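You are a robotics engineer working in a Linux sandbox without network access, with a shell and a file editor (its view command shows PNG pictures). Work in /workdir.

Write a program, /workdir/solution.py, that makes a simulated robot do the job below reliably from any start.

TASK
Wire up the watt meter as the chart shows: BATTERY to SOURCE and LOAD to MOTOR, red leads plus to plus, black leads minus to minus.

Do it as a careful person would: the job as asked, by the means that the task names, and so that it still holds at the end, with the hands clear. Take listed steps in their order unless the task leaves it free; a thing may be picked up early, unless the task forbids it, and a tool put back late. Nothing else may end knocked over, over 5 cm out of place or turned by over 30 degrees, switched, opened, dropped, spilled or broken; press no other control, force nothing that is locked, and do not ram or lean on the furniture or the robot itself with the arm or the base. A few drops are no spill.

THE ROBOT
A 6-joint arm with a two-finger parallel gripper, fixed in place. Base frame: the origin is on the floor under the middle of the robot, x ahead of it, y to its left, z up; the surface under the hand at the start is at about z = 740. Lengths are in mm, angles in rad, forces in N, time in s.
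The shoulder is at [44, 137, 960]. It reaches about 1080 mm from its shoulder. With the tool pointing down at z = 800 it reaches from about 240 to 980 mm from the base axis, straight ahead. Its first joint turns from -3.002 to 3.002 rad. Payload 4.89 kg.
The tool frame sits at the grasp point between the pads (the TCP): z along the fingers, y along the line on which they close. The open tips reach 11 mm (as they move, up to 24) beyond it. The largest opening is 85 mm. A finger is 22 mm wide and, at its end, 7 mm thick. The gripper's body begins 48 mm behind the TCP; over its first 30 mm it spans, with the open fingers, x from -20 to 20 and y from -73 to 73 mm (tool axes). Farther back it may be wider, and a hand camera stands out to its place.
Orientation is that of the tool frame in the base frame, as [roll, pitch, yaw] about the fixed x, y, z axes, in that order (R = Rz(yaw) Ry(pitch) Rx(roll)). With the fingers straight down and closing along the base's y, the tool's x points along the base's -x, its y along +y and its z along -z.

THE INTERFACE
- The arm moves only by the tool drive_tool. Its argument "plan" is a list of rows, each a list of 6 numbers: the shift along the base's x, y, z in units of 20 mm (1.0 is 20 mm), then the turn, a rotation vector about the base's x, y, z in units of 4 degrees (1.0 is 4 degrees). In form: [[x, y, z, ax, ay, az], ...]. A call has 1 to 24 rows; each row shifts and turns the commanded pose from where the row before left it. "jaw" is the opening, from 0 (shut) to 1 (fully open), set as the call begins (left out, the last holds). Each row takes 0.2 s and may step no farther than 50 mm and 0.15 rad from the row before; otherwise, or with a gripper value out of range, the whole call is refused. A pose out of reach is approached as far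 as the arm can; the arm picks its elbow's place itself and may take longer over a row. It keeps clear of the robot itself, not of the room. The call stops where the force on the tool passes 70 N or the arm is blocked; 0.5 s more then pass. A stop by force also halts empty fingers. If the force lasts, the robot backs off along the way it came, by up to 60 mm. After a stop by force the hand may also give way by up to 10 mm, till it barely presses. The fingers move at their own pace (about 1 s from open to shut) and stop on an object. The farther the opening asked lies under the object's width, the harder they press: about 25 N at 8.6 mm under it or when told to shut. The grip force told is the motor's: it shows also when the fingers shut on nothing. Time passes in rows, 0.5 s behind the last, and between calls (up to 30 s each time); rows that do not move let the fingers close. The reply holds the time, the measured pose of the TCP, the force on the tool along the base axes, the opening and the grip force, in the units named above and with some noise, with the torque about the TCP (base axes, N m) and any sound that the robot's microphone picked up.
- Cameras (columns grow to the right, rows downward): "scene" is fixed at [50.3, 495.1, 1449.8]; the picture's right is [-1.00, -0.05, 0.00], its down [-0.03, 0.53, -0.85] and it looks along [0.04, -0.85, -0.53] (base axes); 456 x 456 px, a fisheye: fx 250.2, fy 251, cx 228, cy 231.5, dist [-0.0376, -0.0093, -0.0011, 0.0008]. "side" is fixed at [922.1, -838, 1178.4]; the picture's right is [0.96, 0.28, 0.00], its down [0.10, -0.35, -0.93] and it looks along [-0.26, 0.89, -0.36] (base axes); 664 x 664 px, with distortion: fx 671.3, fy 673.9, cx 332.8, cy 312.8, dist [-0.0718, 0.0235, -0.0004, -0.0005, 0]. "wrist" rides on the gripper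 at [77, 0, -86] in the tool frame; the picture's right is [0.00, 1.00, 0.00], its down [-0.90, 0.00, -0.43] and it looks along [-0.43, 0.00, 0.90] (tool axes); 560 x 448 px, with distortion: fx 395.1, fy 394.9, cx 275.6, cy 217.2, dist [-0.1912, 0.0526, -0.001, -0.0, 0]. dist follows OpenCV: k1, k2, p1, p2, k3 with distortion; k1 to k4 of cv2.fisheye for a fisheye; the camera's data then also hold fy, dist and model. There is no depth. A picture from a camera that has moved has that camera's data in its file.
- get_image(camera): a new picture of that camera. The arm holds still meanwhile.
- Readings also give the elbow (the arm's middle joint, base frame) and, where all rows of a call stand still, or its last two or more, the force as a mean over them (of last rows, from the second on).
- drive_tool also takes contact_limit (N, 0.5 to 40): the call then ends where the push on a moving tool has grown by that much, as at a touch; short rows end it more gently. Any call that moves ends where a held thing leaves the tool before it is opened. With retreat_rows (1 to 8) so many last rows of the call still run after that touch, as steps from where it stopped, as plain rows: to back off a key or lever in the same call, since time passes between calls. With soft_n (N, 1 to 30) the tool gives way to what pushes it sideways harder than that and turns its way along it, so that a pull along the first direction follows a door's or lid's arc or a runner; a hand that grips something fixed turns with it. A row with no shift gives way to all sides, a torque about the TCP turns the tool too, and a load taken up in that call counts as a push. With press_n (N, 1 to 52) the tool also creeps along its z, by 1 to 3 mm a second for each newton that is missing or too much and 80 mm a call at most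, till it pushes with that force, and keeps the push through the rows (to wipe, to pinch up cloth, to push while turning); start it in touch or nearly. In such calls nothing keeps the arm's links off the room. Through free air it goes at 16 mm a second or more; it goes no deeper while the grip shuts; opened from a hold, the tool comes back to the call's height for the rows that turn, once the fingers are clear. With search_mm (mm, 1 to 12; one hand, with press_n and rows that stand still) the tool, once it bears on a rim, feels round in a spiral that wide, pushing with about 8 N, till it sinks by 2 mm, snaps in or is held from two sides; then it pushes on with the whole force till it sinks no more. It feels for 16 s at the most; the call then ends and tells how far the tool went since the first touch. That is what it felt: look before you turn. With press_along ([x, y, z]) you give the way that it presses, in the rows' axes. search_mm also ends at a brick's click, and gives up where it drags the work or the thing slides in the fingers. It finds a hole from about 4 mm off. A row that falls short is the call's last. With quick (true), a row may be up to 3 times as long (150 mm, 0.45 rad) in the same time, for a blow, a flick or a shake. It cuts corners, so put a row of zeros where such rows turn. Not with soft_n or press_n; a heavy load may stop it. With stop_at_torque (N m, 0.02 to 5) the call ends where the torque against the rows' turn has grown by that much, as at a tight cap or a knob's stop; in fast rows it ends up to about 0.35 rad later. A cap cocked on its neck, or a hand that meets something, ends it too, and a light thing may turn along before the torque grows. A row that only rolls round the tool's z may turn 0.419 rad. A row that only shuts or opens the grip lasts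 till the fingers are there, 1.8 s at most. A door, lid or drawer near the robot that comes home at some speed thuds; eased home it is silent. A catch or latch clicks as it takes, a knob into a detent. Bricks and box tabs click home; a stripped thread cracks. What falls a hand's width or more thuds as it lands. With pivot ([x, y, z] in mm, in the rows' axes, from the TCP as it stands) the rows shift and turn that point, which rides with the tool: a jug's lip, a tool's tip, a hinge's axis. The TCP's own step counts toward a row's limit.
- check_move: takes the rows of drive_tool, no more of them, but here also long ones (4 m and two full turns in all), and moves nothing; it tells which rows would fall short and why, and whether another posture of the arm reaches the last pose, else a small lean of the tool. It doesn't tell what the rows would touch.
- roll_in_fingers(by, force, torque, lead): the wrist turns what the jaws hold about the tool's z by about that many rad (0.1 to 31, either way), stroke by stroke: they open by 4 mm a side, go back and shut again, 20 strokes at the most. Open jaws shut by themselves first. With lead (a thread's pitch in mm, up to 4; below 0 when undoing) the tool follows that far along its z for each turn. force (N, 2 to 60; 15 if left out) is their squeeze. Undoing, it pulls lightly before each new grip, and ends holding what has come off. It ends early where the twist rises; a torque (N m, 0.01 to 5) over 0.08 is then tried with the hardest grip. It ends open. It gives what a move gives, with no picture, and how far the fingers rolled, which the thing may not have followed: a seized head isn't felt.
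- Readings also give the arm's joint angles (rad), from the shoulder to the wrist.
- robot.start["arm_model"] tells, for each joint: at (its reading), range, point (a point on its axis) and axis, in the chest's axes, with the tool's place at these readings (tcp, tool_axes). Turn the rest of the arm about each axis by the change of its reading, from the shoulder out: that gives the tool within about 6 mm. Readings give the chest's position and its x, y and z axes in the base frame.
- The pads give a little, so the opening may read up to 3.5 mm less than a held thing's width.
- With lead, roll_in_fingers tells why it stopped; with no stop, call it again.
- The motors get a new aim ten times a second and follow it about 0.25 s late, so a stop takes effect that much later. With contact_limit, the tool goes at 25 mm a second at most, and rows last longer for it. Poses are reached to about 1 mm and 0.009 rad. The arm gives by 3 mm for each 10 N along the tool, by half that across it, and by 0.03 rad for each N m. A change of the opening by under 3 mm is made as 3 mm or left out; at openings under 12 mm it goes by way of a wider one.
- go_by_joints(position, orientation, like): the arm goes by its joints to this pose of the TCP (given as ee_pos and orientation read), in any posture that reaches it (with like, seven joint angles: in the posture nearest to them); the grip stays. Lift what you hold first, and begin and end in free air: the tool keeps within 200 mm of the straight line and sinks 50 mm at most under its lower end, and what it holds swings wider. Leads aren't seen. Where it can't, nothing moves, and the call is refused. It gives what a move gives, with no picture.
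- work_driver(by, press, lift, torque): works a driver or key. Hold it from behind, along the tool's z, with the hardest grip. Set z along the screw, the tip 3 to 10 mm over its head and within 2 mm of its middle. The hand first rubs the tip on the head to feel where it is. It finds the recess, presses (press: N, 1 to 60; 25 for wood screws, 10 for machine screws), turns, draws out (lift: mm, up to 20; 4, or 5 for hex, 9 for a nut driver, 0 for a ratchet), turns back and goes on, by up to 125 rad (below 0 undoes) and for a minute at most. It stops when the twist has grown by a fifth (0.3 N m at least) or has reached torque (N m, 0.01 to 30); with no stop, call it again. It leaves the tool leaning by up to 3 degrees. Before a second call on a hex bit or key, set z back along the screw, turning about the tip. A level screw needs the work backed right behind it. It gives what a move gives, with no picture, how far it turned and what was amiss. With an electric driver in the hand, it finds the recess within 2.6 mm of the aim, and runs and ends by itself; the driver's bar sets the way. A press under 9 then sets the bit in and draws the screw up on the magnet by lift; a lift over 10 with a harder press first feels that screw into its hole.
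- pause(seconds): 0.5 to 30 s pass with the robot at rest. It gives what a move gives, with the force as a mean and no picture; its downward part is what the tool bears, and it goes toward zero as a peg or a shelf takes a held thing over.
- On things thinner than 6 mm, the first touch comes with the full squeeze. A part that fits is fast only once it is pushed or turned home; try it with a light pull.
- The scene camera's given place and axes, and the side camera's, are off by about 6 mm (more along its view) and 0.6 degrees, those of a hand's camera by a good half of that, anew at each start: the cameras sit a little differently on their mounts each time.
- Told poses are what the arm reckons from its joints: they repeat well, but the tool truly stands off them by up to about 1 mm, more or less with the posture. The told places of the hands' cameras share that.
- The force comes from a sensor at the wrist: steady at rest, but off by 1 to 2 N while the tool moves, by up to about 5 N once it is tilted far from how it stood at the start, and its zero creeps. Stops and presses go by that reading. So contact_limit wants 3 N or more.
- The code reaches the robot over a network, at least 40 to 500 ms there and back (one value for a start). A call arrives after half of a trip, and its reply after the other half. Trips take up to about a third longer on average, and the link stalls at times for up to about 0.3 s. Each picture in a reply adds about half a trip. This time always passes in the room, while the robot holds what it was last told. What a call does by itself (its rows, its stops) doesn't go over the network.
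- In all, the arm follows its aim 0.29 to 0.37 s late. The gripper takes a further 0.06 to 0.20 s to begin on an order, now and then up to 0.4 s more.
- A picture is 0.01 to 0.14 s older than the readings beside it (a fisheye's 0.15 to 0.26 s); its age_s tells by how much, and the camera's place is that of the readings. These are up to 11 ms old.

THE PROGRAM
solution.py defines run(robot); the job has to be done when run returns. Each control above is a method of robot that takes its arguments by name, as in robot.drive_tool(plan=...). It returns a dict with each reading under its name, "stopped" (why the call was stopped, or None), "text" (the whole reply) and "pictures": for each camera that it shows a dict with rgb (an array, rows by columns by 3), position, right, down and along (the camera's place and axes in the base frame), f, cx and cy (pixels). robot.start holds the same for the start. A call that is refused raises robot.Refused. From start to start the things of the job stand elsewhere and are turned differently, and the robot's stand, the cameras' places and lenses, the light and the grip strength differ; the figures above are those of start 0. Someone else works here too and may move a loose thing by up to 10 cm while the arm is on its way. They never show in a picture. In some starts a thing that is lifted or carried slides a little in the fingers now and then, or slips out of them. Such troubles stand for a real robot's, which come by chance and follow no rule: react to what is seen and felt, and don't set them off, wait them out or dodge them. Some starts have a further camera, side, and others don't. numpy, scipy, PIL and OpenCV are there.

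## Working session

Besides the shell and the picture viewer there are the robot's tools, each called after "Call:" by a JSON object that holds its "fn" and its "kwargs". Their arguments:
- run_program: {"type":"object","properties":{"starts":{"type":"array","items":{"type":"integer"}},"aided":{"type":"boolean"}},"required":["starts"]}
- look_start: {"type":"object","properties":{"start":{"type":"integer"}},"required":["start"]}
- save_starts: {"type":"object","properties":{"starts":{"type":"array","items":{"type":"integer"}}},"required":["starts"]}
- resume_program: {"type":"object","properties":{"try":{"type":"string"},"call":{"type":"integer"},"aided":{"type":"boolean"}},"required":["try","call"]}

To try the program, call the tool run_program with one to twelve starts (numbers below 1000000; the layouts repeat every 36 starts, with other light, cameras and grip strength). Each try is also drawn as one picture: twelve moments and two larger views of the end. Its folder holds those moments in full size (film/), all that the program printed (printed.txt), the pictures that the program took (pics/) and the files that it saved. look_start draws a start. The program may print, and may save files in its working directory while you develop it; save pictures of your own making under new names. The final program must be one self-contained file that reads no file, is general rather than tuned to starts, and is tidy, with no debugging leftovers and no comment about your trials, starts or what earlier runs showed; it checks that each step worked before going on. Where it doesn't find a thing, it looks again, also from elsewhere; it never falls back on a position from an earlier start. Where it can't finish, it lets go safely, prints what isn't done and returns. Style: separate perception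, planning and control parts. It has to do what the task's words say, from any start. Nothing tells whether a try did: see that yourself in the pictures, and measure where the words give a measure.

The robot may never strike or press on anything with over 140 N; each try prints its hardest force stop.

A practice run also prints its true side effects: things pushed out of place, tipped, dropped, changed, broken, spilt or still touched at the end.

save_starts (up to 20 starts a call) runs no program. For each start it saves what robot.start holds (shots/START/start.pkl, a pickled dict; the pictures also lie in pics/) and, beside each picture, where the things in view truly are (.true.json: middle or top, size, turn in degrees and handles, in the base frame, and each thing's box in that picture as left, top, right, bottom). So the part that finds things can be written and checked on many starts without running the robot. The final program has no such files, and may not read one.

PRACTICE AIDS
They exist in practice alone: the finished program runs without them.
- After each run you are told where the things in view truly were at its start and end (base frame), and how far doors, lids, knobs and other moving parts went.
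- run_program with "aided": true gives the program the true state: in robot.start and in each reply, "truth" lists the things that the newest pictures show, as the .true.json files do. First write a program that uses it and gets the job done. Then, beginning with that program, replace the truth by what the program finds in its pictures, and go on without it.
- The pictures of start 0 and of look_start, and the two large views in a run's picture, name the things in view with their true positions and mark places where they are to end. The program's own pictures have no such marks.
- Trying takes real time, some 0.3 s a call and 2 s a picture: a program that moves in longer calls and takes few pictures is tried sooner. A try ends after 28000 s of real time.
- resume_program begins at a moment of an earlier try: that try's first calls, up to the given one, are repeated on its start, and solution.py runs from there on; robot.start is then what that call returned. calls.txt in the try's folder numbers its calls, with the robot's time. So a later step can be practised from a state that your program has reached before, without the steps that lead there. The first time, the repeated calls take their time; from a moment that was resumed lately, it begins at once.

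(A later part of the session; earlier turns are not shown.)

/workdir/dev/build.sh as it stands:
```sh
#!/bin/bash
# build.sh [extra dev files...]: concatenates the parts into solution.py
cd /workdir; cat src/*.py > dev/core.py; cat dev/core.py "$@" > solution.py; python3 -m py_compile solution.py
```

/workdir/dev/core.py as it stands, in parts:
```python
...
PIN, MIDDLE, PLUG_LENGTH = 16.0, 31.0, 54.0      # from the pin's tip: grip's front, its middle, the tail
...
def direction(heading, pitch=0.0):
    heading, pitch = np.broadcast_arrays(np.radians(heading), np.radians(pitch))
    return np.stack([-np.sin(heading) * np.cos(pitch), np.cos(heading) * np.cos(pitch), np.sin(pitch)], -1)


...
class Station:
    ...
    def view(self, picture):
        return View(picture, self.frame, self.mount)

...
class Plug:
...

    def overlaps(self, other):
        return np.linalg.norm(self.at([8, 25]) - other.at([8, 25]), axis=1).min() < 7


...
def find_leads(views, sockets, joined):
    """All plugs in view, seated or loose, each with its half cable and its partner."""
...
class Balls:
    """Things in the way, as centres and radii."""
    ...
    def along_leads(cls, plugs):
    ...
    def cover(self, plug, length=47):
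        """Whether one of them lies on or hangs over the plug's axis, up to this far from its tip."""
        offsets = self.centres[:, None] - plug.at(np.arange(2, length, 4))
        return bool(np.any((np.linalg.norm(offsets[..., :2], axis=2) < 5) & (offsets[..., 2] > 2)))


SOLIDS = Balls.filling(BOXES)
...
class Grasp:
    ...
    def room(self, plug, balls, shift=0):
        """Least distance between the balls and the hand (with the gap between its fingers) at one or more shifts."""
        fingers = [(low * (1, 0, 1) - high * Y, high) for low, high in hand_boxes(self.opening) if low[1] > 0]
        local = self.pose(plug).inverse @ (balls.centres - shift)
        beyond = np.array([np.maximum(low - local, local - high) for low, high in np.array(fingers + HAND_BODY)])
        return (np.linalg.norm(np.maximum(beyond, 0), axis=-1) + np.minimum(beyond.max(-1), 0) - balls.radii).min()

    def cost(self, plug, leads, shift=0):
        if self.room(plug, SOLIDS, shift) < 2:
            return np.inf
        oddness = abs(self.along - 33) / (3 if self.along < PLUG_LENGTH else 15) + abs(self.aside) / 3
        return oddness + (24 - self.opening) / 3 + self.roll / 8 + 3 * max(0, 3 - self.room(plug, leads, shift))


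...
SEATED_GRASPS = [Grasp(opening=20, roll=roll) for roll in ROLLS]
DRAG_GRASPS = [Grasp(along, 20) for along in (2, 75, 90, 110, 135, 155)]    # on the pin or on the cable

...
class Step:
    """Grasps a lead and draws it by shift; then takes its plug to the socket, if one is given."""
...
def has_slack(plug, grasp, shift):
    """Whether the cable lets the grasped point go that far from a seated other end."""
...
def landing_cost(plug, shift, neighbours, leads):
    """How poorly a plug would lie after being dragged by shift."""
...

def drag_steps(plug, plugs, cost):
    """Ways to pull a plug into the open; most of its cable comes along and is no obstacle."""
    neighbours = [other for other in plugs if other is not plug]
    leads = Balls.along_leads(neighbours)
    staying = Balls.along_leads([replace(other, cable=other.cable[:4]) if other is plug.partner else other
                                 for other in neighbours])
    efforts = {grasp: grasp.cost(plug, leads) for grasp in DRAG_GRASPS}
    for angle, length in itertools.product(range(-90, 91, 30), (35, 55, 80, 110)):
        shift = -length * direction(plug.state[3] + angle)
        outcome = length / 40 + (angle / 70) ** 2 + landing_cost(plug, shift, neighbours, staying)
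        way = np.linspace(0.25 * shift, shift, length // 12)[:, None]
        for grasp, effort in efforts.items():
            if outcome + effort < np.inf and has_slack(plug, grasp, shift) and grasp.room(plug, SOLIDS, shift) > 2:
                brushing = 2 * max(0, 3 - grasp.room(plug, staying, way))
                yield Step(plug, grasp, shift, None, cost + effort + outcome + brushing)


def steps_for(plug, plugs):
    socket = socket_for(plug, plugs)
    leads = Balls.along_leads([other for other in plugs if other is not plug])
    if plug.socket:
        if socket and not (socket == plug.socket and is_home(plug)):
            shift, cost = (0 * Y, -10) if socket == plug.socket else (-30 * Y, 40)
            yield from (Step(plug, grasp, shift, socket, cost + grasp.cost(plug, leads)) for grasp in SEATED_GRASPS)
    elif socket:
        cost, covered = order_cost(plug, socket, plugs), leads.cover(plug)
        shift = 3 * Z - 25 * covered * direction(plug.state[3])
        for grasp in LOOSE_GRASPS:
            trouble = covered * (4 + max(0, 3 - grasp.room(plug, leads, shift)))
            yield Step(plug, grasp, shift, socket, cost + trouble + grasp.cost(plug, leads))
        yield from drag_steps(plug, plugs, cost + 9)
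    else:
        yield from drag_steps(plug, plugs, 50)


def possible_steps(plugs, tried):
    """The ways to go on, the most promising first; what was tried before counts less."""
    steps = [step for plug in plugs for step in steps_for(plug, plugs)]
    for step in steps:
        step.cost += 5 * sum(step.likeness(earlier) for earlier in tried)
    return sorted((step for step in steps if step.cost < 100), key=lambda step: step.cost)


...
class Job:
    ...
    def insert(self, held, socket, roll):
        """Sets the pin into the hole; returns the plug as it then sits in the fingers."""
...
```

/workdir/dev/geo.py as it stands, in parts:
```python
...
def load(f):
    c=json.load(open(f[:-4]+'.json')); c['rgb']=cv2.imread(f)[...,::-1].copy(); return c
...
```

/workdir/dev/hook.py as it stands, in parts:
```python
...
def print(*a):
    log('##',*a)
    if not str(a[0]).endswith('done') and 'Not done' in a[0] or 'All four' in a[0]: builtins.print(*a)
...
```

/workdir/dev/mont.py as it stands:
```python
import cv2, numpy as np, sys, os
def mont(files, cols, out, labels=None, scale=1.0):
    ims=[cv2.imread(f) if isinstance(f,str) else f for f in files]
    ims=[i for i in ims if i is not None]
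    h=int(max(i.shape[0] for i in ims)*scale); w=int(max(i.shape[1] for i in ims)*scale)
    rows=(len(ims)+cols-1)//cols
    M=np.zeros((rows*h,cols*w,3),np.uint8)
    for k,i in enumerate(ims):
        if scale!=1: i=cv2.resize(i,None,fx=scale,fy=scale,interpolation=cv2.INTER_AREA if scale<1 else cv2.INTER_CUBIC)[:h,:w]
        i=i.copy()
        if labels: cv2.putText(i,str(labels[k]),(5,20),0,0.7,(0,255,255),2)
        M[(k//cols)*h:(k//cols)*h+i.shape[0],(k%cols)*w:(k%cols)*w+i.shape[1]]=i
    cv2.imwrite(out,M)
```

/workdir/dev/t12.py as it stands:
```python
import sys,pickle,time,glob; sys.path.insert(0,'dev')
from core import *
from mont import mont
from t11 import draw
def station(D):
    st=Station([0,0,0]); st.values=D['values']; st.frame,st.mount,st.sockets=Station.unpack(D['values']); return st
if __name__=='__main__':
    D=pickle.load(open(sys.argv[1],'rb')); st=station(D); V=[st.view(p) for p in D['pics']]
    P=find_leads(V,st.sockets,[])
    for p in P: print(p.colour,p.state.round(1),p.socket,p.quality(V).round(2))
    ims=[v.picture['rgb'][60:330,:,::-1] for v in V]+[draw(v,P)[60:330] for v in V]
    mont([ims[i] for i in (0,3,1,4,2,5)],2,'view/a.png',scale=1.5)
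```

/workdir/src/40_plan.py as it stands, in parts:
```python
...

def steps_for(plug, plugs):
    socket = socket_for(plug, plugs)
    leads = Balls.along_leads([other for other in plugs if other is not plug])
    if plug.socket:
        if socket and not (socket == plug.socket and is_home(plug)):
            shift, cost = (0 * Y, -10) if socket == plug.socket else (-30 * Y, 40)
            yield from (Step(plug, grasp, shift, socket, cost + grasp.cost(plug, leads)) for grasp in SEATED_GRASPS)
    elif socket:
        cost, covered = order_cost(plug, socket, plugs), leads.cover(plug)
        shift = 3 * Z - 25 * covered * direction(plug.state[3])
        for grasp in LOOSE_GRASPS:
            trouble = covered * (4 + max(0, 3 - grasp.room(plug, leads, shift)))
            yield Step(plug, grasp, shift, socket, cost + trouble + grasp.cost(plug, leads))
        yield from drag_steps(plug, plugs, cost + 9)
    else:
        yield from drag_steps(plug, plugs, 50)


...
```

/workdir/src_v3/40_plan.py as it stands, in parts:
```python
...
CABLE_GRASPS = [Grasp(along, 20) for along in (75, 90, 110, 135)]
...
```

Call:
{"fn": "run_program", "kwargs": {"starts": [36,72,108,144,180,216], "aided": true}}

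```text
start 36: the program ran to its end; ended at 61 s after 35 calls; force stops 0; side effects: none; picture: runs/026_start36/film.png
truly, at the start (base frame, mm): red test lead middle [606.0, 17.0, 743.0]; red banana plug middle [635.0, 99.0, 746.0], turned -40.0 degrees; red banana plug middle [681.0, 56.0, 746.0], turned -43.0 degrees; black test lead middle [652.0, -122.0, 749.0]; black banana plug middle [713.0, -74.0, 747.0], turned 144.0 degrees; black banana plug middle [721.0, -98.0, 747.0], turned 92.0 degrees; red test lead middle [733.0, -172.0, 743.0]; red banana plug middle [801.0, -119.0, 746.0], turned -74.0 degrees; red banana plug middle [818.0, -179.0, 746.0], turned -74.0 degrees; black test lead middle [872.0, -286.0, 743.0]; black banana plug middle [890.0, -202.0, 746.0], turned -33.0 degrees; black banana plug middle [942.0, -235.0, 746.0], turned -33.0 degrees; large motor bell middle [453.0, 141.0, 756.0], turned -45.0 degrees; copper stator middle [541.0, 223.0, 751.0], turned -45.0 degrees; brass nut middle [368.0, 184.0, 747.0], turned -45.0 degrees; burnt stator middle [304.0, 262.0, 751.0], turned -45.0 degrees
truly, at the end (base frame, mm): red test lead middle [606.0, 17.0, 743.0]; red banana plug middle [635.0, 99.0, 746.0], turned -40.0 degrees; red banana plug middle [681.0, 56.0, 746.0], turned -43.0 degrees; black test lead middle [655.0, -169.0, 747.0]; black banana plug middle [712.0, -116.0, 747.0], turned 149.0 degrees; black banana plug middle [723.0, -144.0, 748.0], turned 92.0 degrees; red test lead middle [737.0, -192.0, 743.0]; red banana plug middle [795.0, -125.0, 746.0], turned -58.0 degrees; red banana plug middle [819.0, -179.0, 746.0], turned -60.0 degrees; black test lead middle [872.0, -286.0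, 743.0]; black banana plug middle [890.0, -202.0, 746.0], turned -33.0 degrees; black banana plug middle [942.0, -235.0, 746.0], turned -33.0 degrees; large motor bell middle [453.0, 141.0, 756.0], turned -45.0 degrees; copper stator middle [541.0, 223.0, 751.0], turned -45.0 degrees; wiring chart middle [957.0, 95.0, 873.0], turned -45.0 degrees; brass nut middle [368.0, 184.0, 747.0], turned -45.0 degrees
variant 1 90 [ 33. -30.  -0.]

start 72: the program ran to its end; ended at 56 s after 35 calls; force stops 0; side effects: none; picture: runs/026_start72/film.png
truly, at the start (base frame, mm): red test lead middle [606.0, 17.0, 743.0]; red banana plug middle [635.0, 99.0, 746.0], turned -40.0 degrees; red banana plug middle [681.0, 56.0, 746.0], turned -43.0 degrees; black test lead middle [652.0, -122.0, 749.0]; black banana plug middle [713.0, -74.0, 747.0], turned 144.0 degrees; black banana plug middle [721.0, -98.0, 747.0], turned 92.0 degrees; red test lead middle [733.0, -172.0, 743.0]; red banana plug middle [801.0, -119.0, 746.0], turned -74.0 degrees; red banana plug middle [818.0, -179.0, 746.0], turned -74.0 degrees; black test lead middle [872.0, -286.0, 743.0]; black banana plug middle [890.0, -202.0, 746.0], turned -33.0 degrees; black banana plug middle [942.0, -235.0, 746.0], turned -33.0 degrees
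truly, at the end (base frame, mm): red test lead middle [606.0, 17.0, 743.0]; red banana plug middle [635.0, 99.0, 746.0], turned -40.0 degrees; red banana plug middle [681.0, 56.0, 746.0], turned -43.0 degrees; black test lead middle [650.0, -85.0, 746.0]; black banana plug middle [703.0, -32.0, 746.0], turned 148.0 degrees; black banana plug middle [721.0, -100.0, 746.0], turned 68.0 degrees; red test lead middle [733.0, -172.0, 743.0]; red banana plug middle [801.0, -119.0, 746.0], turned -74.0 degrees; red banana plug middle [818.0, -179.0, 746.0], turned -74.0 degrees; black test lead middle [872.0, -286.0, 743.0]; black banana plug middle [890.0, -202.0, 746.0], turned -33.0 degrees; black banana plug middle [942.0, -235.0, 746.0], turned -33.0 degrees; wiring chart middle [957.0, 95.0, 873.0], turned -45.0 degrees; wing rib middle [917.0, -369.0, 758.0], turned -45.0 degrees; wing rib middle [945.0, -389.0, 758.0], turned -45.0 degrees; rib holder middle [944.0, -414.0, 746.0], turned -45.0 degrees
variant 0 -130 [-38.  24.  -0.]

start 108: the program ran to its end; ended at 67 s after 35 calls; force stops 0; side effects: none; picture: runs/026_start108/film.png
truly, at the start (base frame, mm): red test lead middle [606.0, 17.0, 743.0]; red banana plug middle [635.0, 99.0, 746.0], turned -40.0 degrees; red banana plug middle [681.0, 56.0, 746.0], turned -43.0 degrees; black test lead middle [652.0, -122.0, 749.0]; black banana plug middle [713.0, -74.0, 747.0], turned 144.0 degrees; black banana plug middle [721.0, -98.0, 747.0], turned 92.0 degrees; red test lead middle [733.0, -172.0, 743.0]; red banana plug middle [801.0, -119.0, 746.0], turned -74.0 degrees; red banana plug middle [818.0, -179.0, 746.0], turned -74.0 degrees; black test lead middle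 [872.0, -286.0, 743.0]; black banana plug middle [890.0, -202.0, 746.0], turned -33.0 degrees; black banana plug middle [942.0, -235.0, 746.0], turned -33.0 degrees; leaflet middle [586.0, 459.0, 873.0], turned -45.0 degrees; burnt stator middle [304.0, 262.0, 751.0], turned -45.0 degrees; brass nut middle [368.0, 184.0, 747.0], turned -45.0 degrees; copper stator middle [541.0, 223.0, 751.0], turned -45.0 degrees
truly, at the end (base frame, mm): red test lead middle [606.0, 17.0, 743.0]; red banana plug middle [635.0, 99.0, 746.0], turned -40.0 degrees; red banana plug middle [681.0, 56.0, 746.0], turned -43.0 degrees; black test lead middle [649.0, -85.0, 746.0]; black banana plug middle [704.0, -32.0, 746.0], turned 145.0 degrees; black banana plug middle [722.0, -100.0, 746.0], turned 69.0 degrees; red test lead middle [733.0, -172.0, 743.0]; red banana plug middle [801.0, -119.0, 746.0], turned -74.0 degrees; red banana plug middle [818.0, -179.0, 746.0], turned -74.0 degrees; black test lead middle [872.0, -286.0, 743.0]; black banana plug middle [890.0, -202.0, 746.0], turned -33.0 degrees; black banana plug middle [942.0, -235.0, 746.0], turned -33.0 degrees; wiring chart middle [957.0, 95.0, 873.0], turned -45.0 degrees; wing rib middle [917.0, -369.0, 758.0], turned -45.0 degrees; wing rib middle [945.0, -389.0, 758.0], turned -45.0 degrees; rib holder middle [944.0, -414.0, 746.0], turned -45.0 degrees
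variant 0 -130 [-38.  24.  -0.]

start 144: the program ran to its end; ended at 61 s after 35 calls; force stops 0; side effects: none; picture: runs/026_start144/film.png
truly, at the start (base frame, mm): red test lead middle [606.0, 17.0, 743.0]; red banana plug middle [635.0, 99.0, 746.0], turned -40.0 degrees; red banana plug middle [681.0, 56.0, 746.0], turned -43.0 degrees; black test lead middle [652.0, -122.0, 749.0]; black banana plug middle [713.0, -74.0, 747.0], turned 144.0 degrees; black banana plug middle [721.0, -98.0, 747.0], turned 92.0 degrees; red test lead middle [733.0, -172.0, 743.0]; red banana plug middle [801.0, -119.0, 746.0], turned -74.0 degrees; red banana plug middle [818.0, -179.0, 746.0], turned -74.0 degrees; black test lead middle [872.0, -286.0, 743.0]; black banana plug middle [890.0, -202.0, 746.0], turned -33.0 degrees; black banana plug middle [942.0, -235.0, 746.0], turned -33.0 degrees; large motor bell middle [453.0, 141.0, 756.0], turned -45.0 degrees; copper stator middle [541.0, 223.0, 751.0], turned -45.0 degrees; brass nut middle [368.0, 184.0, 747.0], turned -45.0 degrees; wiring chart middle [957.0, 95.0, 873.0], turned -45.0 degrees
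truly, at the end (base frame, mm): red test lead middle [606.0, 17.0, 743.0]; red banana plug middle [635.0, 99.0, 746.0], turned -40.0 degrees; red banana plug middle [681.0, 56.0, 746.0], turned -43.0 degrees; black test lead middle [684.0, -159.0, 746.0]; black banana plug middle [735.0, -103.0, 746.0], turned 155.0 degrees; black banana plug middle [751.0, -133.0, 748.0], turned 92.0 degrees; red test lead middle [738.0, -178.0, 743.0]; red banana plug middle [813.0, -143.0, 746.0], turned -83.0 degrees; red banana plug middle [818.0, -179.0, 746.0], turned -72.0 degrees; black test lead middle [872.0, -286.0, 743.0]; black banana plug middle [890.0, -202.0, 746.0], turned -33.0 degrees; black banana plug middle [942.0, -235.0, 746.0], turned -33.0 degrees; large motor bell middle [453.0, 141.0, 756.0], turned -45.0 degrees; copper stator middle [541.0, 223.0, 751.0], turned -45.0 degrees; wiring chart middle [957.0, 95.0, 873.0], turned -45.0 degrees; brass nut middle [368.0, 184.0, 747.0], turned -45.0 degrees
variant 1 130 [45. -2. -0.]

start 180: the program ran to its end; ended at 54 s after 35 calls; force stops 0; side effects: none; picture: runs/026_start180/film.png
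truly, at the start (base frame, mm): red test lead middle [606.0, 17.0, 743.0]; red banana plug middle [635.0, 99.0, 746.0], turned -40.0 degrees; red banana plug middle [681.0, 56.0, 746.0], turned -43.0 degrees; black test lead middle [652.0, -122.0, 749.0]; black banana plug middle [713.0, -74.0, 747.0], turned 144.0 degrees; black banana plug middle [721.0, -98.0, 747.0], turned 92.0 degrees; red test lead middle [733.0, -172.0, 743.0]; red banana plug middle [801.0, -119.0, 746.0], turned -74.0 degrees; red banana plug middle [818.0, -179.0, 746.0], turned -74.0 degrees; black test lead middle [872.0, -286.0, 743.0]; black banana plug middle [890.0, -202.0, 746.0], turned -33.0 degrees; black banana plug middle [942.0, -235.0, 746.0], turned -33.0 degrees
truly, at the end (base frame, mm): red test lead middle [606.0, 17.0, 743.0]; red banana plug middle [635.0, 99.0, 746.0], turned -40.0 degrees; red banana plug middle [681.0, 56.0, 746.0], turned -43.0 degrees; black test lead middle [630.0, -158.0, 747.0]; black banana plug middle [690.0, -109.0, 746.0], turned 144.0 degrees; black banana plug middle [700.0, -136.0, 747.0], turned 91.0 degrees; red test lead middle [734.0, -179.0, 743.0]; red banana plug middle [798.0, -120.0, 746.0], turned -66.0 degrees; red banana plug middle [819.0, -179.0, 746.0], turned -71.0 degrees; black test lead middle [872.0, -286.0, 743.0]; black banana plug middle [890.0, -202.0, 746.0], turned -33.0 degrees; black banana plug middle [942.0, -235.0, 746.0], turned -33.0 degrees; large motor bell middle [453.0, 141.0, 756.0], turned -45.0 degrees; copper stator middle [541.0, 223.0, 751.0], turned -45.0 degrees; wiring chart middle [957.0, 95.0, 873.0], turned -45.0 degrees; brass nut middle [368.0, 184.0, 747.0], turned -45.0 degrees
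variant 1 60 [ 13. -43.  -0.]

start 216: the program ran to its end; ended at 55 s after 35 calls; force stops 0; side effects: none; picture: runs/026_start216/film.png
truly, at the start (base frame, mm): red test lead middle [606.0, 17.0, 743.0]; red banana plug middle [635.0, 99.0, 746.0], turned -40.0 degrees; red banana plug middle [681.0, 56.0, 746.0], turned -43.0 degrees; black test lead middle [652.0, -122.0, 749.0]; black banana plug middle [713.0, -74.0, 747.0], turned 144.0 degrees; black banana plug middle [721.0, -98.0, 747.0], turned 92.0 degrees; red test lead middle [733.0, -172.0, 743.0]; red banana plug middle [801.0, -119.0, 746.0], turned -74.0 degrees; red banana plug middle [818.0, -179.0, 746.0], turned -74.0 degrees; black test lead middle [872.0, -286.0, 743.0]; black banana plug middle [890.0, -202.0, 746.0], turned -33.0 degrees; black banana plug middle [942.0, -235.0, 746.0], turned -33.0 degrees; large motor bell middle [453.0, 141.0, 756.0], turned -45.0 degrees; brass nut middle [368.0, 184.0, 747.0], turned -45.0 degrees; burnt stator middle [304.0, 262.0, 751.0], turned -45.0 degrees; copper stator middle [541.0, 223.0, 751.0], turned -45.0 degrees
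truly, at the end (base frame, mm): red test lead middle [606.0, 17.0, 743.0]; red banana plug middle [635.0, 99.0, 746.0], turned -40.0 degrees; red banana plug middle [681.0, 56.0, 746.0], turned -43.0 degrees; black test lead middle [683.0, -159.0, 747.0]; black banana plug middle [738.0, -105.0, 747.0], turned 151.0 degrees; black banana plug middle [752.0, -134.0, 748.0], turned 91.0 degrees; red test lead middle [738.0, -178.0, 743.0]; red banana plug middle [814.0, -142.0, 746.0], turned -83.0 degrees; red banana plug middle [818.0, -179.0, 746.0], turned -72.0 degrees; black test lead middle [872.0, -286.0, 743.0]; black banana plug middle [890.0, -202.0, 746.0], turned -33.0 degrees; black banana plug middle [942.0, -235.0, 746.0], turned -33.0 degrees; large motor bell middle [453.0, 141.0, 756.0], turned -45.0 degrees; copper stator middle [541.0, 223.0, 751.0], turned -45.0 degrees; wiring chart middle [957.0, 95.0, 873.0], turned -45.0 degrees; brass nut middle [368.0, 184.0, 747.0], turned -45.0 degrees
variant 1 130 [45. -2. -0.]
```

```bash
cd /workdir; grep -h -E "STEP|##" runs/026_*/log.txt | cut -c1-150; python3 dev/t17.py -160 80 runs/026_*/s02.pkl >/dev/null
```

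```text
STEP b[ -52.4 -125.4    8.     7.6   -6.2] -> DRAG [-38.   24.1  -0. ] (2, 20, 0.0, 0.0) cost 0.0 room 17.3 covered False call 20
## dragging a black plug clear: done
STEP b[ -34.1 -136.     6.5  -42.1    2.5] -> DRAG [45.  -1.7 -0. ] (2, 20, 0.0, 0.0) cost 0.0 room 12.9 covered False call 20
## dragging a black plug clear: done
STEP b[ -35.1 -136.2    7.   -42.8   -0.6] -> DRAG [ 13.3 -43.   -0. ] (2, 20, 0.0, 0.0) cost 0.0 room 12.6 covered True call 20
## dragging a black plug clear: done
STEP b[ -34.6 -136.     6.8  -42.1    2.5] -> DRAG [45.  -1.7 -0. ] (2, 20, 0.0, 0.0) cost 0.0 room 12.9 covered True call 20
## dragging a black plug clear: done
STEP b[ -34.6 -136.     7.   -42.1    1.9] -> DRAG [ 33.4 -30.2  -0. ] (2, 20, 0.0, 0.0) cost 0.0 room 12.8 covered True call 20
## dragging a black plug clear: done
STEP b[ -52.  -125.7    7.5    7.6   -5.6] -> DRAG [-38.   24.1  -0. ] (2, 20, 0.0, 0.0) cost 0.0 room 17.1 covered False call 20
## dragging a black plug clear: done
```

View /workdir/view/a.png

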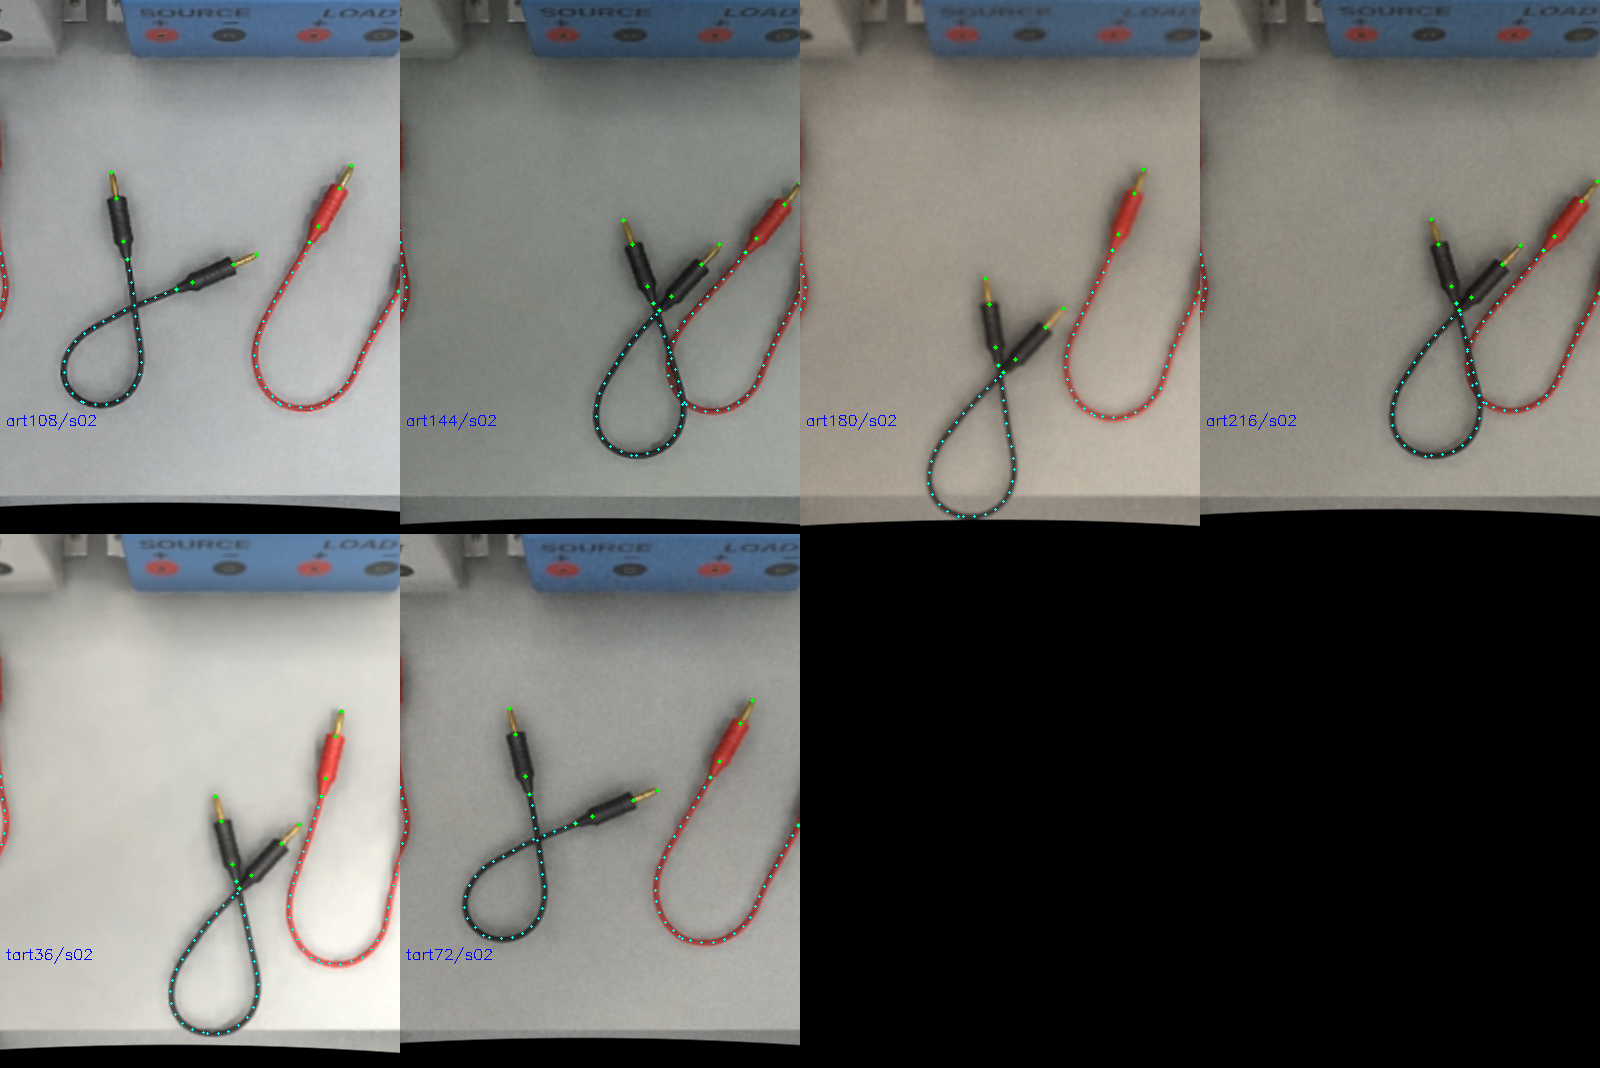

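```bash
cd /workdir; python3 - <<'E'
p='src/40_plan.py'; s=open(p).read()
old=s[s.index('def drag_steps('):s.index('def steps_for(')]
new='''def drag_steps(plug, plugs, cost):
    """Ways to pull a plug into the open, backwards by its cable or forwards by its pin."""
    neighbours = [other for other in plugs if other is not plug]
    leads = Balls.along_leads(neighbours)
    staying = Balls.along_leads([other.stub() if other is plug.partner else other for other in neighbours])
    riders = Balls.along_leads([other.stub() for other in neighbours if not other.socket])
    cost += 10 * riders.cover(plug, PLUG_LENGTH + 5)
    for sense, grasps in ((-1, CABLE_GRASPS), (1, PIN_GRASPS)):
        efforts = {grasp: grasp.cost(plug, leads) for grasp in grasps}
        for angle, length in itertools.product(range(-90, 91, 30), (35, 55, 80, 110)):
            shift = sense * length * direction(plug.state[3] + angle)
            outcome = length / 40 + (angle / 70) ** 2 + landing_cost(plug, shift, neighbours, staying)
            way = np.linspace(0.25 * shift, shift, length // 12)[:, None]
            for grasp, effort in efforts.items():
                if outcome + effort < 100 and has_slack(plug, grasp, shift) and grasp.room(plug, SOLIDS, shift) > 2:
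                    brushing = 2 * max(0, 3 - grasp.room(plug, staying, way))
                    yield Step(plug, grasp, shift, None, cost + effort + outcome + brushing)


'''
s=s.replace(old,new)
s=s.replace('DRAG_GRASPS = [Grasp(along, 20) for along in (2, 75, 90, 110, 135, 155)]    # on the pin or on the cable',
'CABLE_GRASPS = [Grasp(along, 20) for along in (75, 90, 110, 135, 155)]\nPIN_GRASPS = [Grasp(2, 20)]')
s=s.replace('''oddness = abs(self.along - 33) / (3 if self.along < PLUG_LENGTH else 15) + abs(self.aside) / 3''','''oddness = abs(self.along - 33) / (3 if self.along < PLUG_LENGTH else 15) + abs(self.aside) / 3''')
open(p,'w').write(s)
p='src/30_plugs.py'; s=open(p).read()
s=s.replace('''    def overlaps(self, other):''','''    def stub(self):
        """The plug with just the beginning of its cable."""
        return replace(self, cable=self.cable[:4])

    def overlaps(self, other):''')
open(p,'w').write(s)
E
dev/build.sh dev/hook.py
cat > dev/t28.py <<'E'
import sys,pickle,glob,time; sys.path.insert(0,'dev')
from core import *
from t12 import station
np.set_printoptions(suppress=True,precision=1,linewidth=200)
for f in sys.argv[1:]:
    D=pickle.load(open(f,'rb')); st=station(D); V=[st.view(p) for p in D['pics']]; P=find_leads(V,st.sockets,[])
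    t=time.process_time(); S=possible_steps(P,[]); print(f,'%.1f'%(time.process_time()-t))
    S=[s for s in S if np.linalg.norm(s.plug.middle-s.plug.partner.middle)<35]
    for s in S[:3]: print('   ',s.plug.state,s.socket,tuple(vars(s.grasp).values()),s.shift,round(s.cost,1))
E
python3 dev/t28.py runs/026_*/s01.pkl runs/019_start1008/s07.pkl runs/025_start84/s0[123].pkl runs/021_start84/s{04,15,20,27,30}.pkl runs/018_start70/s{08,09,10,11}.pkl
```

```text
runs/026_start108/s01.pkl 3.6
    [ -52.4 -125.4    8.     7.6   -6.2] None (90, 20, 0.0, 0.0) [-34.7  -4.6  -0. ] 24.0
    [ -52.4 -125.4    8.     7.6   -6.2] None (90, 20, 0.0, 0.0) [-54.5  -7.3  -0. ] 24.5
    [ -52.4 -125.4    8.     7.6   -6.2] None (110, 20, 0.0, 0.0) [-34.7  -4.6  -0. ] 25.3
runs/026_start144/s01.pkl 3.5
    [ -52.1 -125.6    7.     7.1   -5. ] None (90, 20, 0.0, 0.0) [-34.7  -4.3  -0. ] 25.1
    [ -52.1 -125.6    7.     7.1   -5. ] None (110, 20, 0.0, 0.0) [-34.7  -4.3  -0. ] 25.3
    [ -52.1 -125.6    7.     7.1   -5. ] None (90, 20, 0.0, 0.0) [-54.6  -6.8  -0. ] 25.6
runs/026_start180/s01.pkl 3.6
    [ -52.3 -126.1    7.2    7.8   -6.9] None (90, 20, 0.0, 0.0) [-34.7  -4.7  -0. ] 25.1
    [ -52.3 -126.1    7.2    7.8   -6.9] None (110, 20, 0.0, 0.0) [-34.7  -4.7  -0. ] 25.3
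    [ -52.3 -126.1    7.2    7.8   -6.9] None (90, 20, 0.0, 0.0) [-54.5  -7.4  -0. ] 25.6
runs/026_start216/s01.pkl 3.5
    [ -52.3 -125.6    7.     7.8   -5.6] None (90, 20, 0.0, 0.0) [-34.7  -4.7  -0. ] 25.1
    [ -52.3 -125.6    7.     7.8   -5.6] None (110, 20, 0.0, 0.0) [-34.7  -4.7  -0. ] 25.3
    [ -52.3 -125.6    7.     7.8   -5.6] None (90, 20, 0.0, 0.0) [-54.5  -7.4  -0. ] 25.6
runs/026_start36/s01.pkl 3.6
    [ -52.3 -125.8    6.5    7.1   -6.2] None (90, 20, 0.0, 0.0) [-34.7  -4.3  -0. ] 24.3
    [ -52.3 -125.8    6.5    7.1   -6.2] None (90, 20, 0.0, 0.0) [-54.6  -6.8  -0. ] 24.8
    [ -52.3 -125.8    6.5    7.1   -6.2] None (110, 20, 0.0, 0.0) [-34.7  -4.3  -0. ] 25.3
runs/026_start72/s01.pkl 3.6
    [ -52.  -125.7    7.5    7.6   -5.6] None (90, 20, 0.0, 0.0) [-34.7  -4.6  -0. ] 24.0
    [ -52.  -125.7    7.5    7.6   -5.6] None (90, 20, 0.0, 0.0) [-54.5  -7.3  -0. ] 24.5
    [ -52.  -125.7    7.5    7.6   -5.6] None (110, 20, 0.0, 0.0) [-34.7  -4.6  -0. ] 25.3
runs/019_start1008/s07.pkl 1.0
    [ -34.8 -136.2    7.2  -42.8    1.9] None (90, 20, 0.0, 0.0) [-52.5 -16.3  -0. ] 30.2
    [ -34.8 -136.2    7.2  -42.8    1.9] None (90, 20, 0.0, 0.0) [-76.4 -23.7  -0. ] 30.8
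    [ -34.8 -136.2    7.2  -42.8    1.9] None (110, 20, 0.0, 0.0) [-52.5 -16.3  -0. ] 31.5
runs/025_start84/s01.pkl 0.4
    [ 195.6 -195.5    6.5  -32.4   -6.2] None (2, 20, 0.0, 0.0) [  4.6 109.9   0. ] 29.5
    [ 195.6 -195.5    6.5  -32.4   -6.2] None (2, 20, 0.0, 0.0) [ 3.3 79.9  0. ] 30.3
    [ 195.6 -195.5    6.5  -32.4   -6.2] LOAD - (30, 24, 3, 0.0) [0. 0. 3.] 30.5
runs/025_start84/s02.pkl 0.4
    [ 197.3 -194.2    6.   -34.2   -8.8] LOAD - (30, 24, 3, 0.0) [0. 0. 3.] 24.7
    [ 197.3 -194.2    6.   -34.2   -8.8] LOAD - (30, 18, 0, 0.0) [0. 0. 3.] 25.7
    [ 197.3 -194.2    6.   -34.2   -8.8] None (2, 20, 0.0, 0.0) [  8.2 109.7   0. ] 29.7
runs/025_start84/s03.pkl 0.3
    [ 217.9 -185.     5.    27.4    1.2] LOAD - (30, 24, -3, 0.0) [0. 0. 3.] 32.5
    [ 217.9 -185.     5.    27.4    1.2] LOAD - (30, 18, 0, 0.0) [0. 0. 3.] 33.5
    [ 217.9 -185.     5.    27.4    1.2] LOAD - (30, 24, 0, 0.0) [0. 0. 3.] 33.9
runs/021_start84/s04.pkl 3.6
    [ 215.6 -101.5    6.8   -5.9  -11.2] None (2, 20, 0.0, 0.0) [ 3.6 34.8  0. ] 26.2
    [ 215.6 -101.5    6.8   -5.9  -11.2] None (2, 20, 0.0, 0.0) [-14.3  31.9   0. ] 27.2
    [ 215.6 -101.5    6.8   -5.9  -11.2] None (110, 20, 0.0, 0.0) [-46.9 -64.8  -0. ] 28.5
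runs/021_start84/s15.pkl 0.7
    [ 195.6 -184.9    5.8   21.9   -3.8] None (2, 20, 0.0, 0.0) [ 15.5 108.9   0. ] 28.8
    [ 195.6 -184.9    5.8   21.9   -3.8] None (2, 20, 0.0, 0.0) [11.3 79.2  0. ] 29.2
    [ 195.6 -184.9    5.8   21.9   -3.8] None (2, 20, 0.0, 0.0) [-20.5  51.    0. ] 29.8
runs/021_start84/s20.pkl 0.7
    [ 215.8 -179.3    5.5  -24.4   -7.5] LOAD - (30, 24, 3, 0.0) [0. 0. 3.] 22.9
    [ 215.8 -179.3    5.5  -24.4   -7.5] LOAD - (30, 18, 0, 0.0) [0. 0. 3.] 23.9
    [ 215.8 -179.3    5.5  -24.4   -7.5] LOAD - (30, 24, 0, 0.0) [0. 0. 3.] 27.7
runs/021_start84/s27.pkl 0.4
    [ 220.6 -195.2    7.5  -40.4   -8.1] None (2, 20, 0.0, 0.0) [ 9.9 54.1  0. ] 30.9
    [ 220.6 -195.2    7.5  -40.4   -8.1] None (2, 20, 0.0, 0.0) [-26.9  75.4   0. ] 31.0
    [ 220.6 -195.2    7.5  -40.4   -8.1] None (2, 20, 0.0, 0.0) [-36.9 103.6   0. ] 31.7
runs/021_start84/s30.pkl 0.4
    [ 131.  -196.2    4.2   -7.1    2.5] LOAD - (30, 24, -3, 0.0) [0. 0. 3.] 32.2
    [ 131.  -196.2    4.2   -7.1    2.5] LOAD - (30, 18, 0, 0.0) [0. 0. 3.] 33.2
    [ 131.  -196.2    4.2   -7.1    2.5] LOAD - (33, 24, -3, 0.0) [0. 0. 3.] 34.9
runs/018_start70/s08.pkl 0.8
    [-179.3 -117.     6.5   20.    -0.6] None (75, 20, 0.0, 0.0) [ 26.8 -22.5  -0. ] 17.6
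    [-179.3 -117.     6.5   20.    -0.6] None (75, 20, 0.0, 0.0) [ 42.1 -35.4  -0. ] 18.1
    [-179.3 -117.     6.5   20.    -0.6] None (90, 20, 0.0, 0.0) [ 26.8 -22.5  -0. ] 18.6
runs/018_start70/s09.pkl 0.6
    [-206.4 -127.1    5.2   20.    -3.1] None (75, 20, 0.0, 0.0) [ 26.8 -22.5  -0. ] 18.1
    [-206.4 -127.1    5.2   20.    -3.1] None (75, 20, 0.0, 0.0) [34.5 -6.1 -0. ] 18.4
    [-206.4 -127.1    5.2   20.    -3.1] None (90, 20, 0.0, 0.0) [ 26.8 -22.5  -0. ] 19.1
runs/018_start70/s10.pkl 0.5
    [-230.9 -136.2    6.2   15.8   -2.5] None (75, 20, 0.0, 0.0) [33.9 -8.6 -0. ] 19.0
    [-230.9 -136.2    6.2   15.8   -2.5] None (75, 20, 0.0, 0.0) [ 25.1 -24.4  -0. ] 19.2
    [-230.9 -136.2    6.2   15.8   -2.5] None (75, 20, 0.0, 0.0) [33.7  9.5 -0. ] 19.5
runs/018_start70/s11.pkl 0.4
    [-246.3 -158.8    5.5   10.8   -2.5] None (75, 20, 0.0, 0.0) [ 33.  -11.5  -0. ] 21.2
    [-246.3 -158.8    5.5   10.8   -2.5] None (75, 20, 0.0, 0.0) [34.4  6.5 -0. ] 21.2
    [-246.3 -158.8    5.5   10.8   -2.5] None (75, 20, 0.0, 0.0) [ 22.8 -26.5  -0. ] 21.4
```

```bash
cd /workdir; python3 - <<'E'
p='src/40_plan.py'; s=open(p).read()
s=s.replace('''oddness = abs(self.along - 33) / (3 if self.along < PLUG_LENGTH else 15) + abs(self.aside) / 3''','''oddness = np.interp(self.along, (2, 30, 33, 37, 75, 155), (6, 1, 0, 1.3, 2.8, 8)) + abs(self.aside) / 3''')
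open(p,'w').write(s)
E
dev/build.sh dev/hook.py;  python3 dev/t28.py runs/026_start{36,72}/s01.pkl runs/019_start1008/s07.pkl runs/018_start70/s{08,09}.pkl; python3 dev/t26.py 'runs/01[89]_*' 10
```

```text
runs/026_start36/s01.pkl 3.6
    [ -52.3 -125.8    6.5    7.1   -6.2] None (90, 20, 0.0, 0.0) [-34.7  -4.3  -0. ] 24.3
    [ -52.3 -125.8    6.5    7.1   -6.2] None (2, 20, 0.0, 0.0) [-4.3 34.7  0. ] 24.5
    [ -52.3 -125.8    6.5    7.1   -6.2] None (2, 20, 0.0, 0.0) [-21.1  27.9   0. ] 24.7
runs/026_start72/s01.pkl 3.6
    [ -52.  -125.7    7.5    7.6   -5.6] None (90, 20, 0.0, 0.0) [-34.7  -4.6  -0. ] 24.0
    [ -52.  -125.7    7.5    7.6   -5.6] None (90, 20, 0.0, 0.0) [-54.5  -7.3  -0. ] 24.5
    [ -52.  -125.7    7.5    7.6   -5.6] None (2, 20, 0.0, 0.0) [-4.6 34.7  0. ] 24.5
runs/019_start1008/s07.pkl 1.0
    [ -34.8 -136.2    7.2  -42.8    1.9] None (90, 20, 0.0, 0.0) [-52.5 -16.3  -0. ] 30.1
    [ -34.8 -136.2    7.2  -42.8    1.9] None (90, 20, 0.0, 0.0) [-76.4 -23.7  -0. ] 30.8
    [ -34.8 -136.2    7.2  -42.8    1.9] None (110, 20, 0.0, 0.0) [-52.5 -16.3  -0. ] 31.4
runs/018_start70/s08.pkl 0.8
    [-179.3 -117.     6.5   20.    -0.6] None (75, 20, 0.0, 0.0) [ 26.8 -22.5  -0. ] 17.6
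    [-179.3 -117.     6.5   20.    -0.6] None (75, 20, 0.0, 0.0) [ 42.1 -35.4  -0. ] 18.1
    [-179.3 -117.     6.5   20.    -0.6] None (90, 20, 0.0, 0.0) [ 26.8 -22.5  -0. ] 18.6
runs/018_start70/s09.pkl 0.6
    [-206.4 -127.1    5.2   20.    -3.1] None (75, 20, 0.0, 0.0) [ 26.8 -22.5  -0. ] 18.1
    [-206.4 -127.1    5.2   20.    -3.1] None (75, 20, 0.0, 0.0) [34.5 -6.1 -0. ] 18.4
    [-206.4 -127.1    5.2   20.    -3.1] None (90, 20, 0.0, 0.0) [ 26.8 -22.5  -0. ] 19.0
25
```

View /workdir/view/a.png

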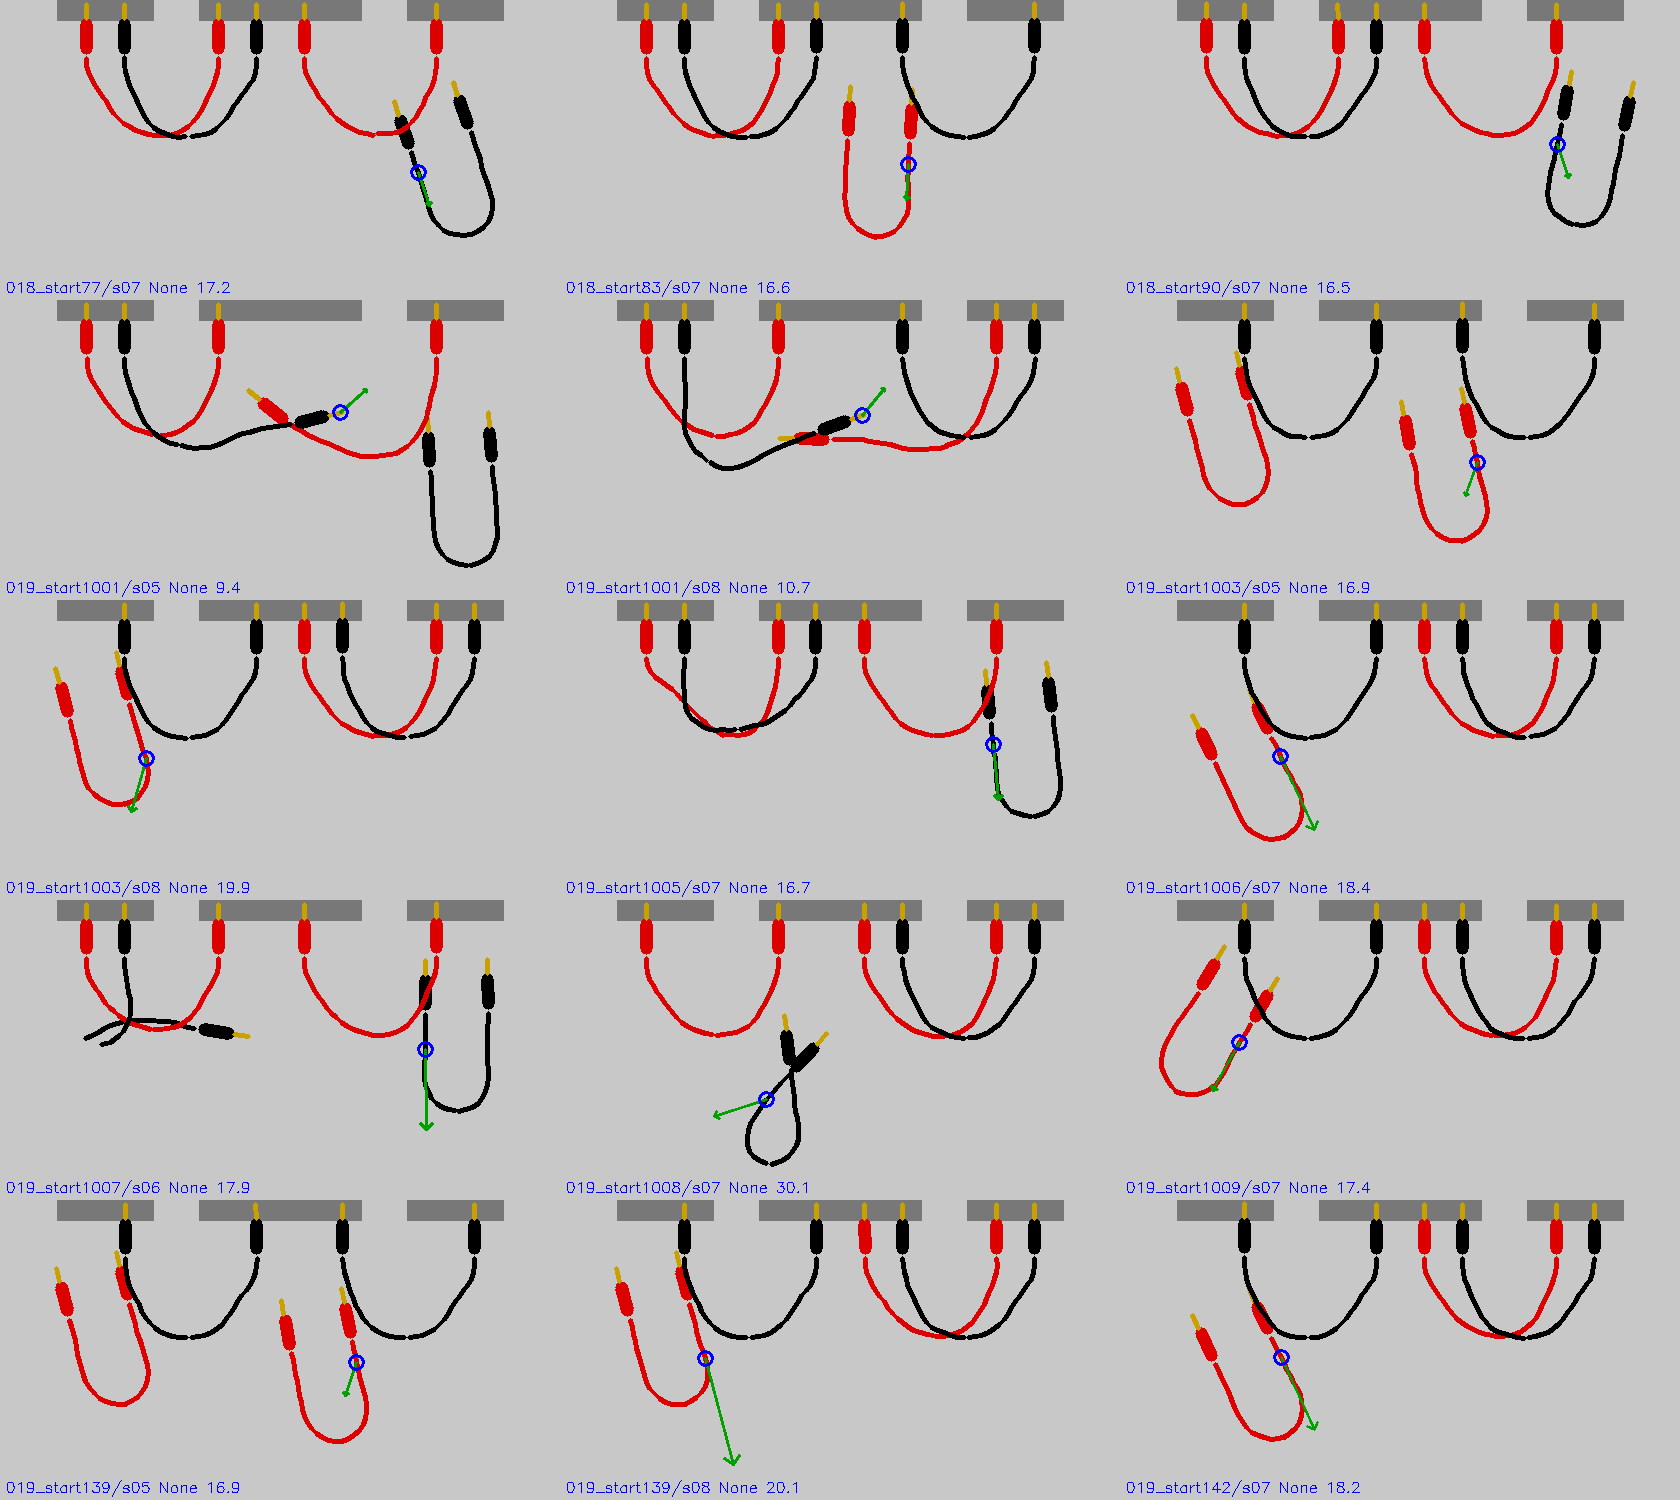

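```bash
cd /workdir; python3 - <<'E'
p='src/40_plan.py'; s=open(p).read()
s=s.replace('''    riders = Balls.along_leads([other.stub() for other in neighbours if not other.socket])
    cost += 10 * riders.cover(plug, PLUG_LENGTH + 5)
''','')
s=s.replace('''def steps_for(plug, plugs):''','''def clearing_steps(plug, plugs, cost):
    """Drags that free a plug.  A plug that rides on it would come along, so that one is better moved."""
    riders = [other for other in plugs if other is not plug and not other.socket
              and Balls.along_leads([other.stub()]).cover(plug, PLUG_LENGTH + 5)]
    for rider in riders:
        yield from drag_steps(rider, plugs, cost)
    yield from drag_steps(plug, plugs, cost + 10 * len(riders))


def steps_for(plug, plugs):''')
s=s.replace("yield from drag_steps(plug, plugs, cost + 9)","yield from clearing_steps(plug, plugs, cost + 9)")
s=s.replace("yield from drag_steps(plug, plugs, 50)","yield from clearing_steps(plug, plugs, 50)")
open(p,'w').write(s)
E
dev/build.sh dev/hook.py;  python3 dev/t28.py runs/026_start36/s01.pkl runs/019_start1008/s07.pkl runs/019_start1001/s0[58].pkl
```

```text
runs/026_start36/s01.pkl 4.4
    [ -52.3 -125.8    6.5    7.1   -6.2] None (90, 20, 0.0, 0.0) [-34.7  -4.3  -0. ] 23.4
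    [ -52.3 -125.8    6.5    7.1   -6.2] None (2, 20, 0.0, 0.0) [-4.3 34.7  0. ] 23.7
    [ -52.3 -125.8    6.5    7.1   -6.2] None (2, 20, 0.0, 0.0) [-21.1  27.9   0. ] 23.8
runs/019_start1008/s07.pkl 1.6
    [ -52.3 -125.9    7.2    7.1   -7.5] None (90, 20, 0.0, 0.0) [-63.8 -48.3  -0. ] 23.8
    [ -52.3 -125.9    7.2    7.1   -7.5] None (110, 20, 0.0, 0.0) [-63.8 -48.3  -0. ] 23.9
    [ -52.3 -125.9    7.2    7.1   -7.5] None (90, 20, 0.0, 0.0) [-109.2  -13.6   -0. ] 24.1
runs/019_start1001/s05.pkl 1.7
runs/019_start1001/s08.pkl 1.0
```

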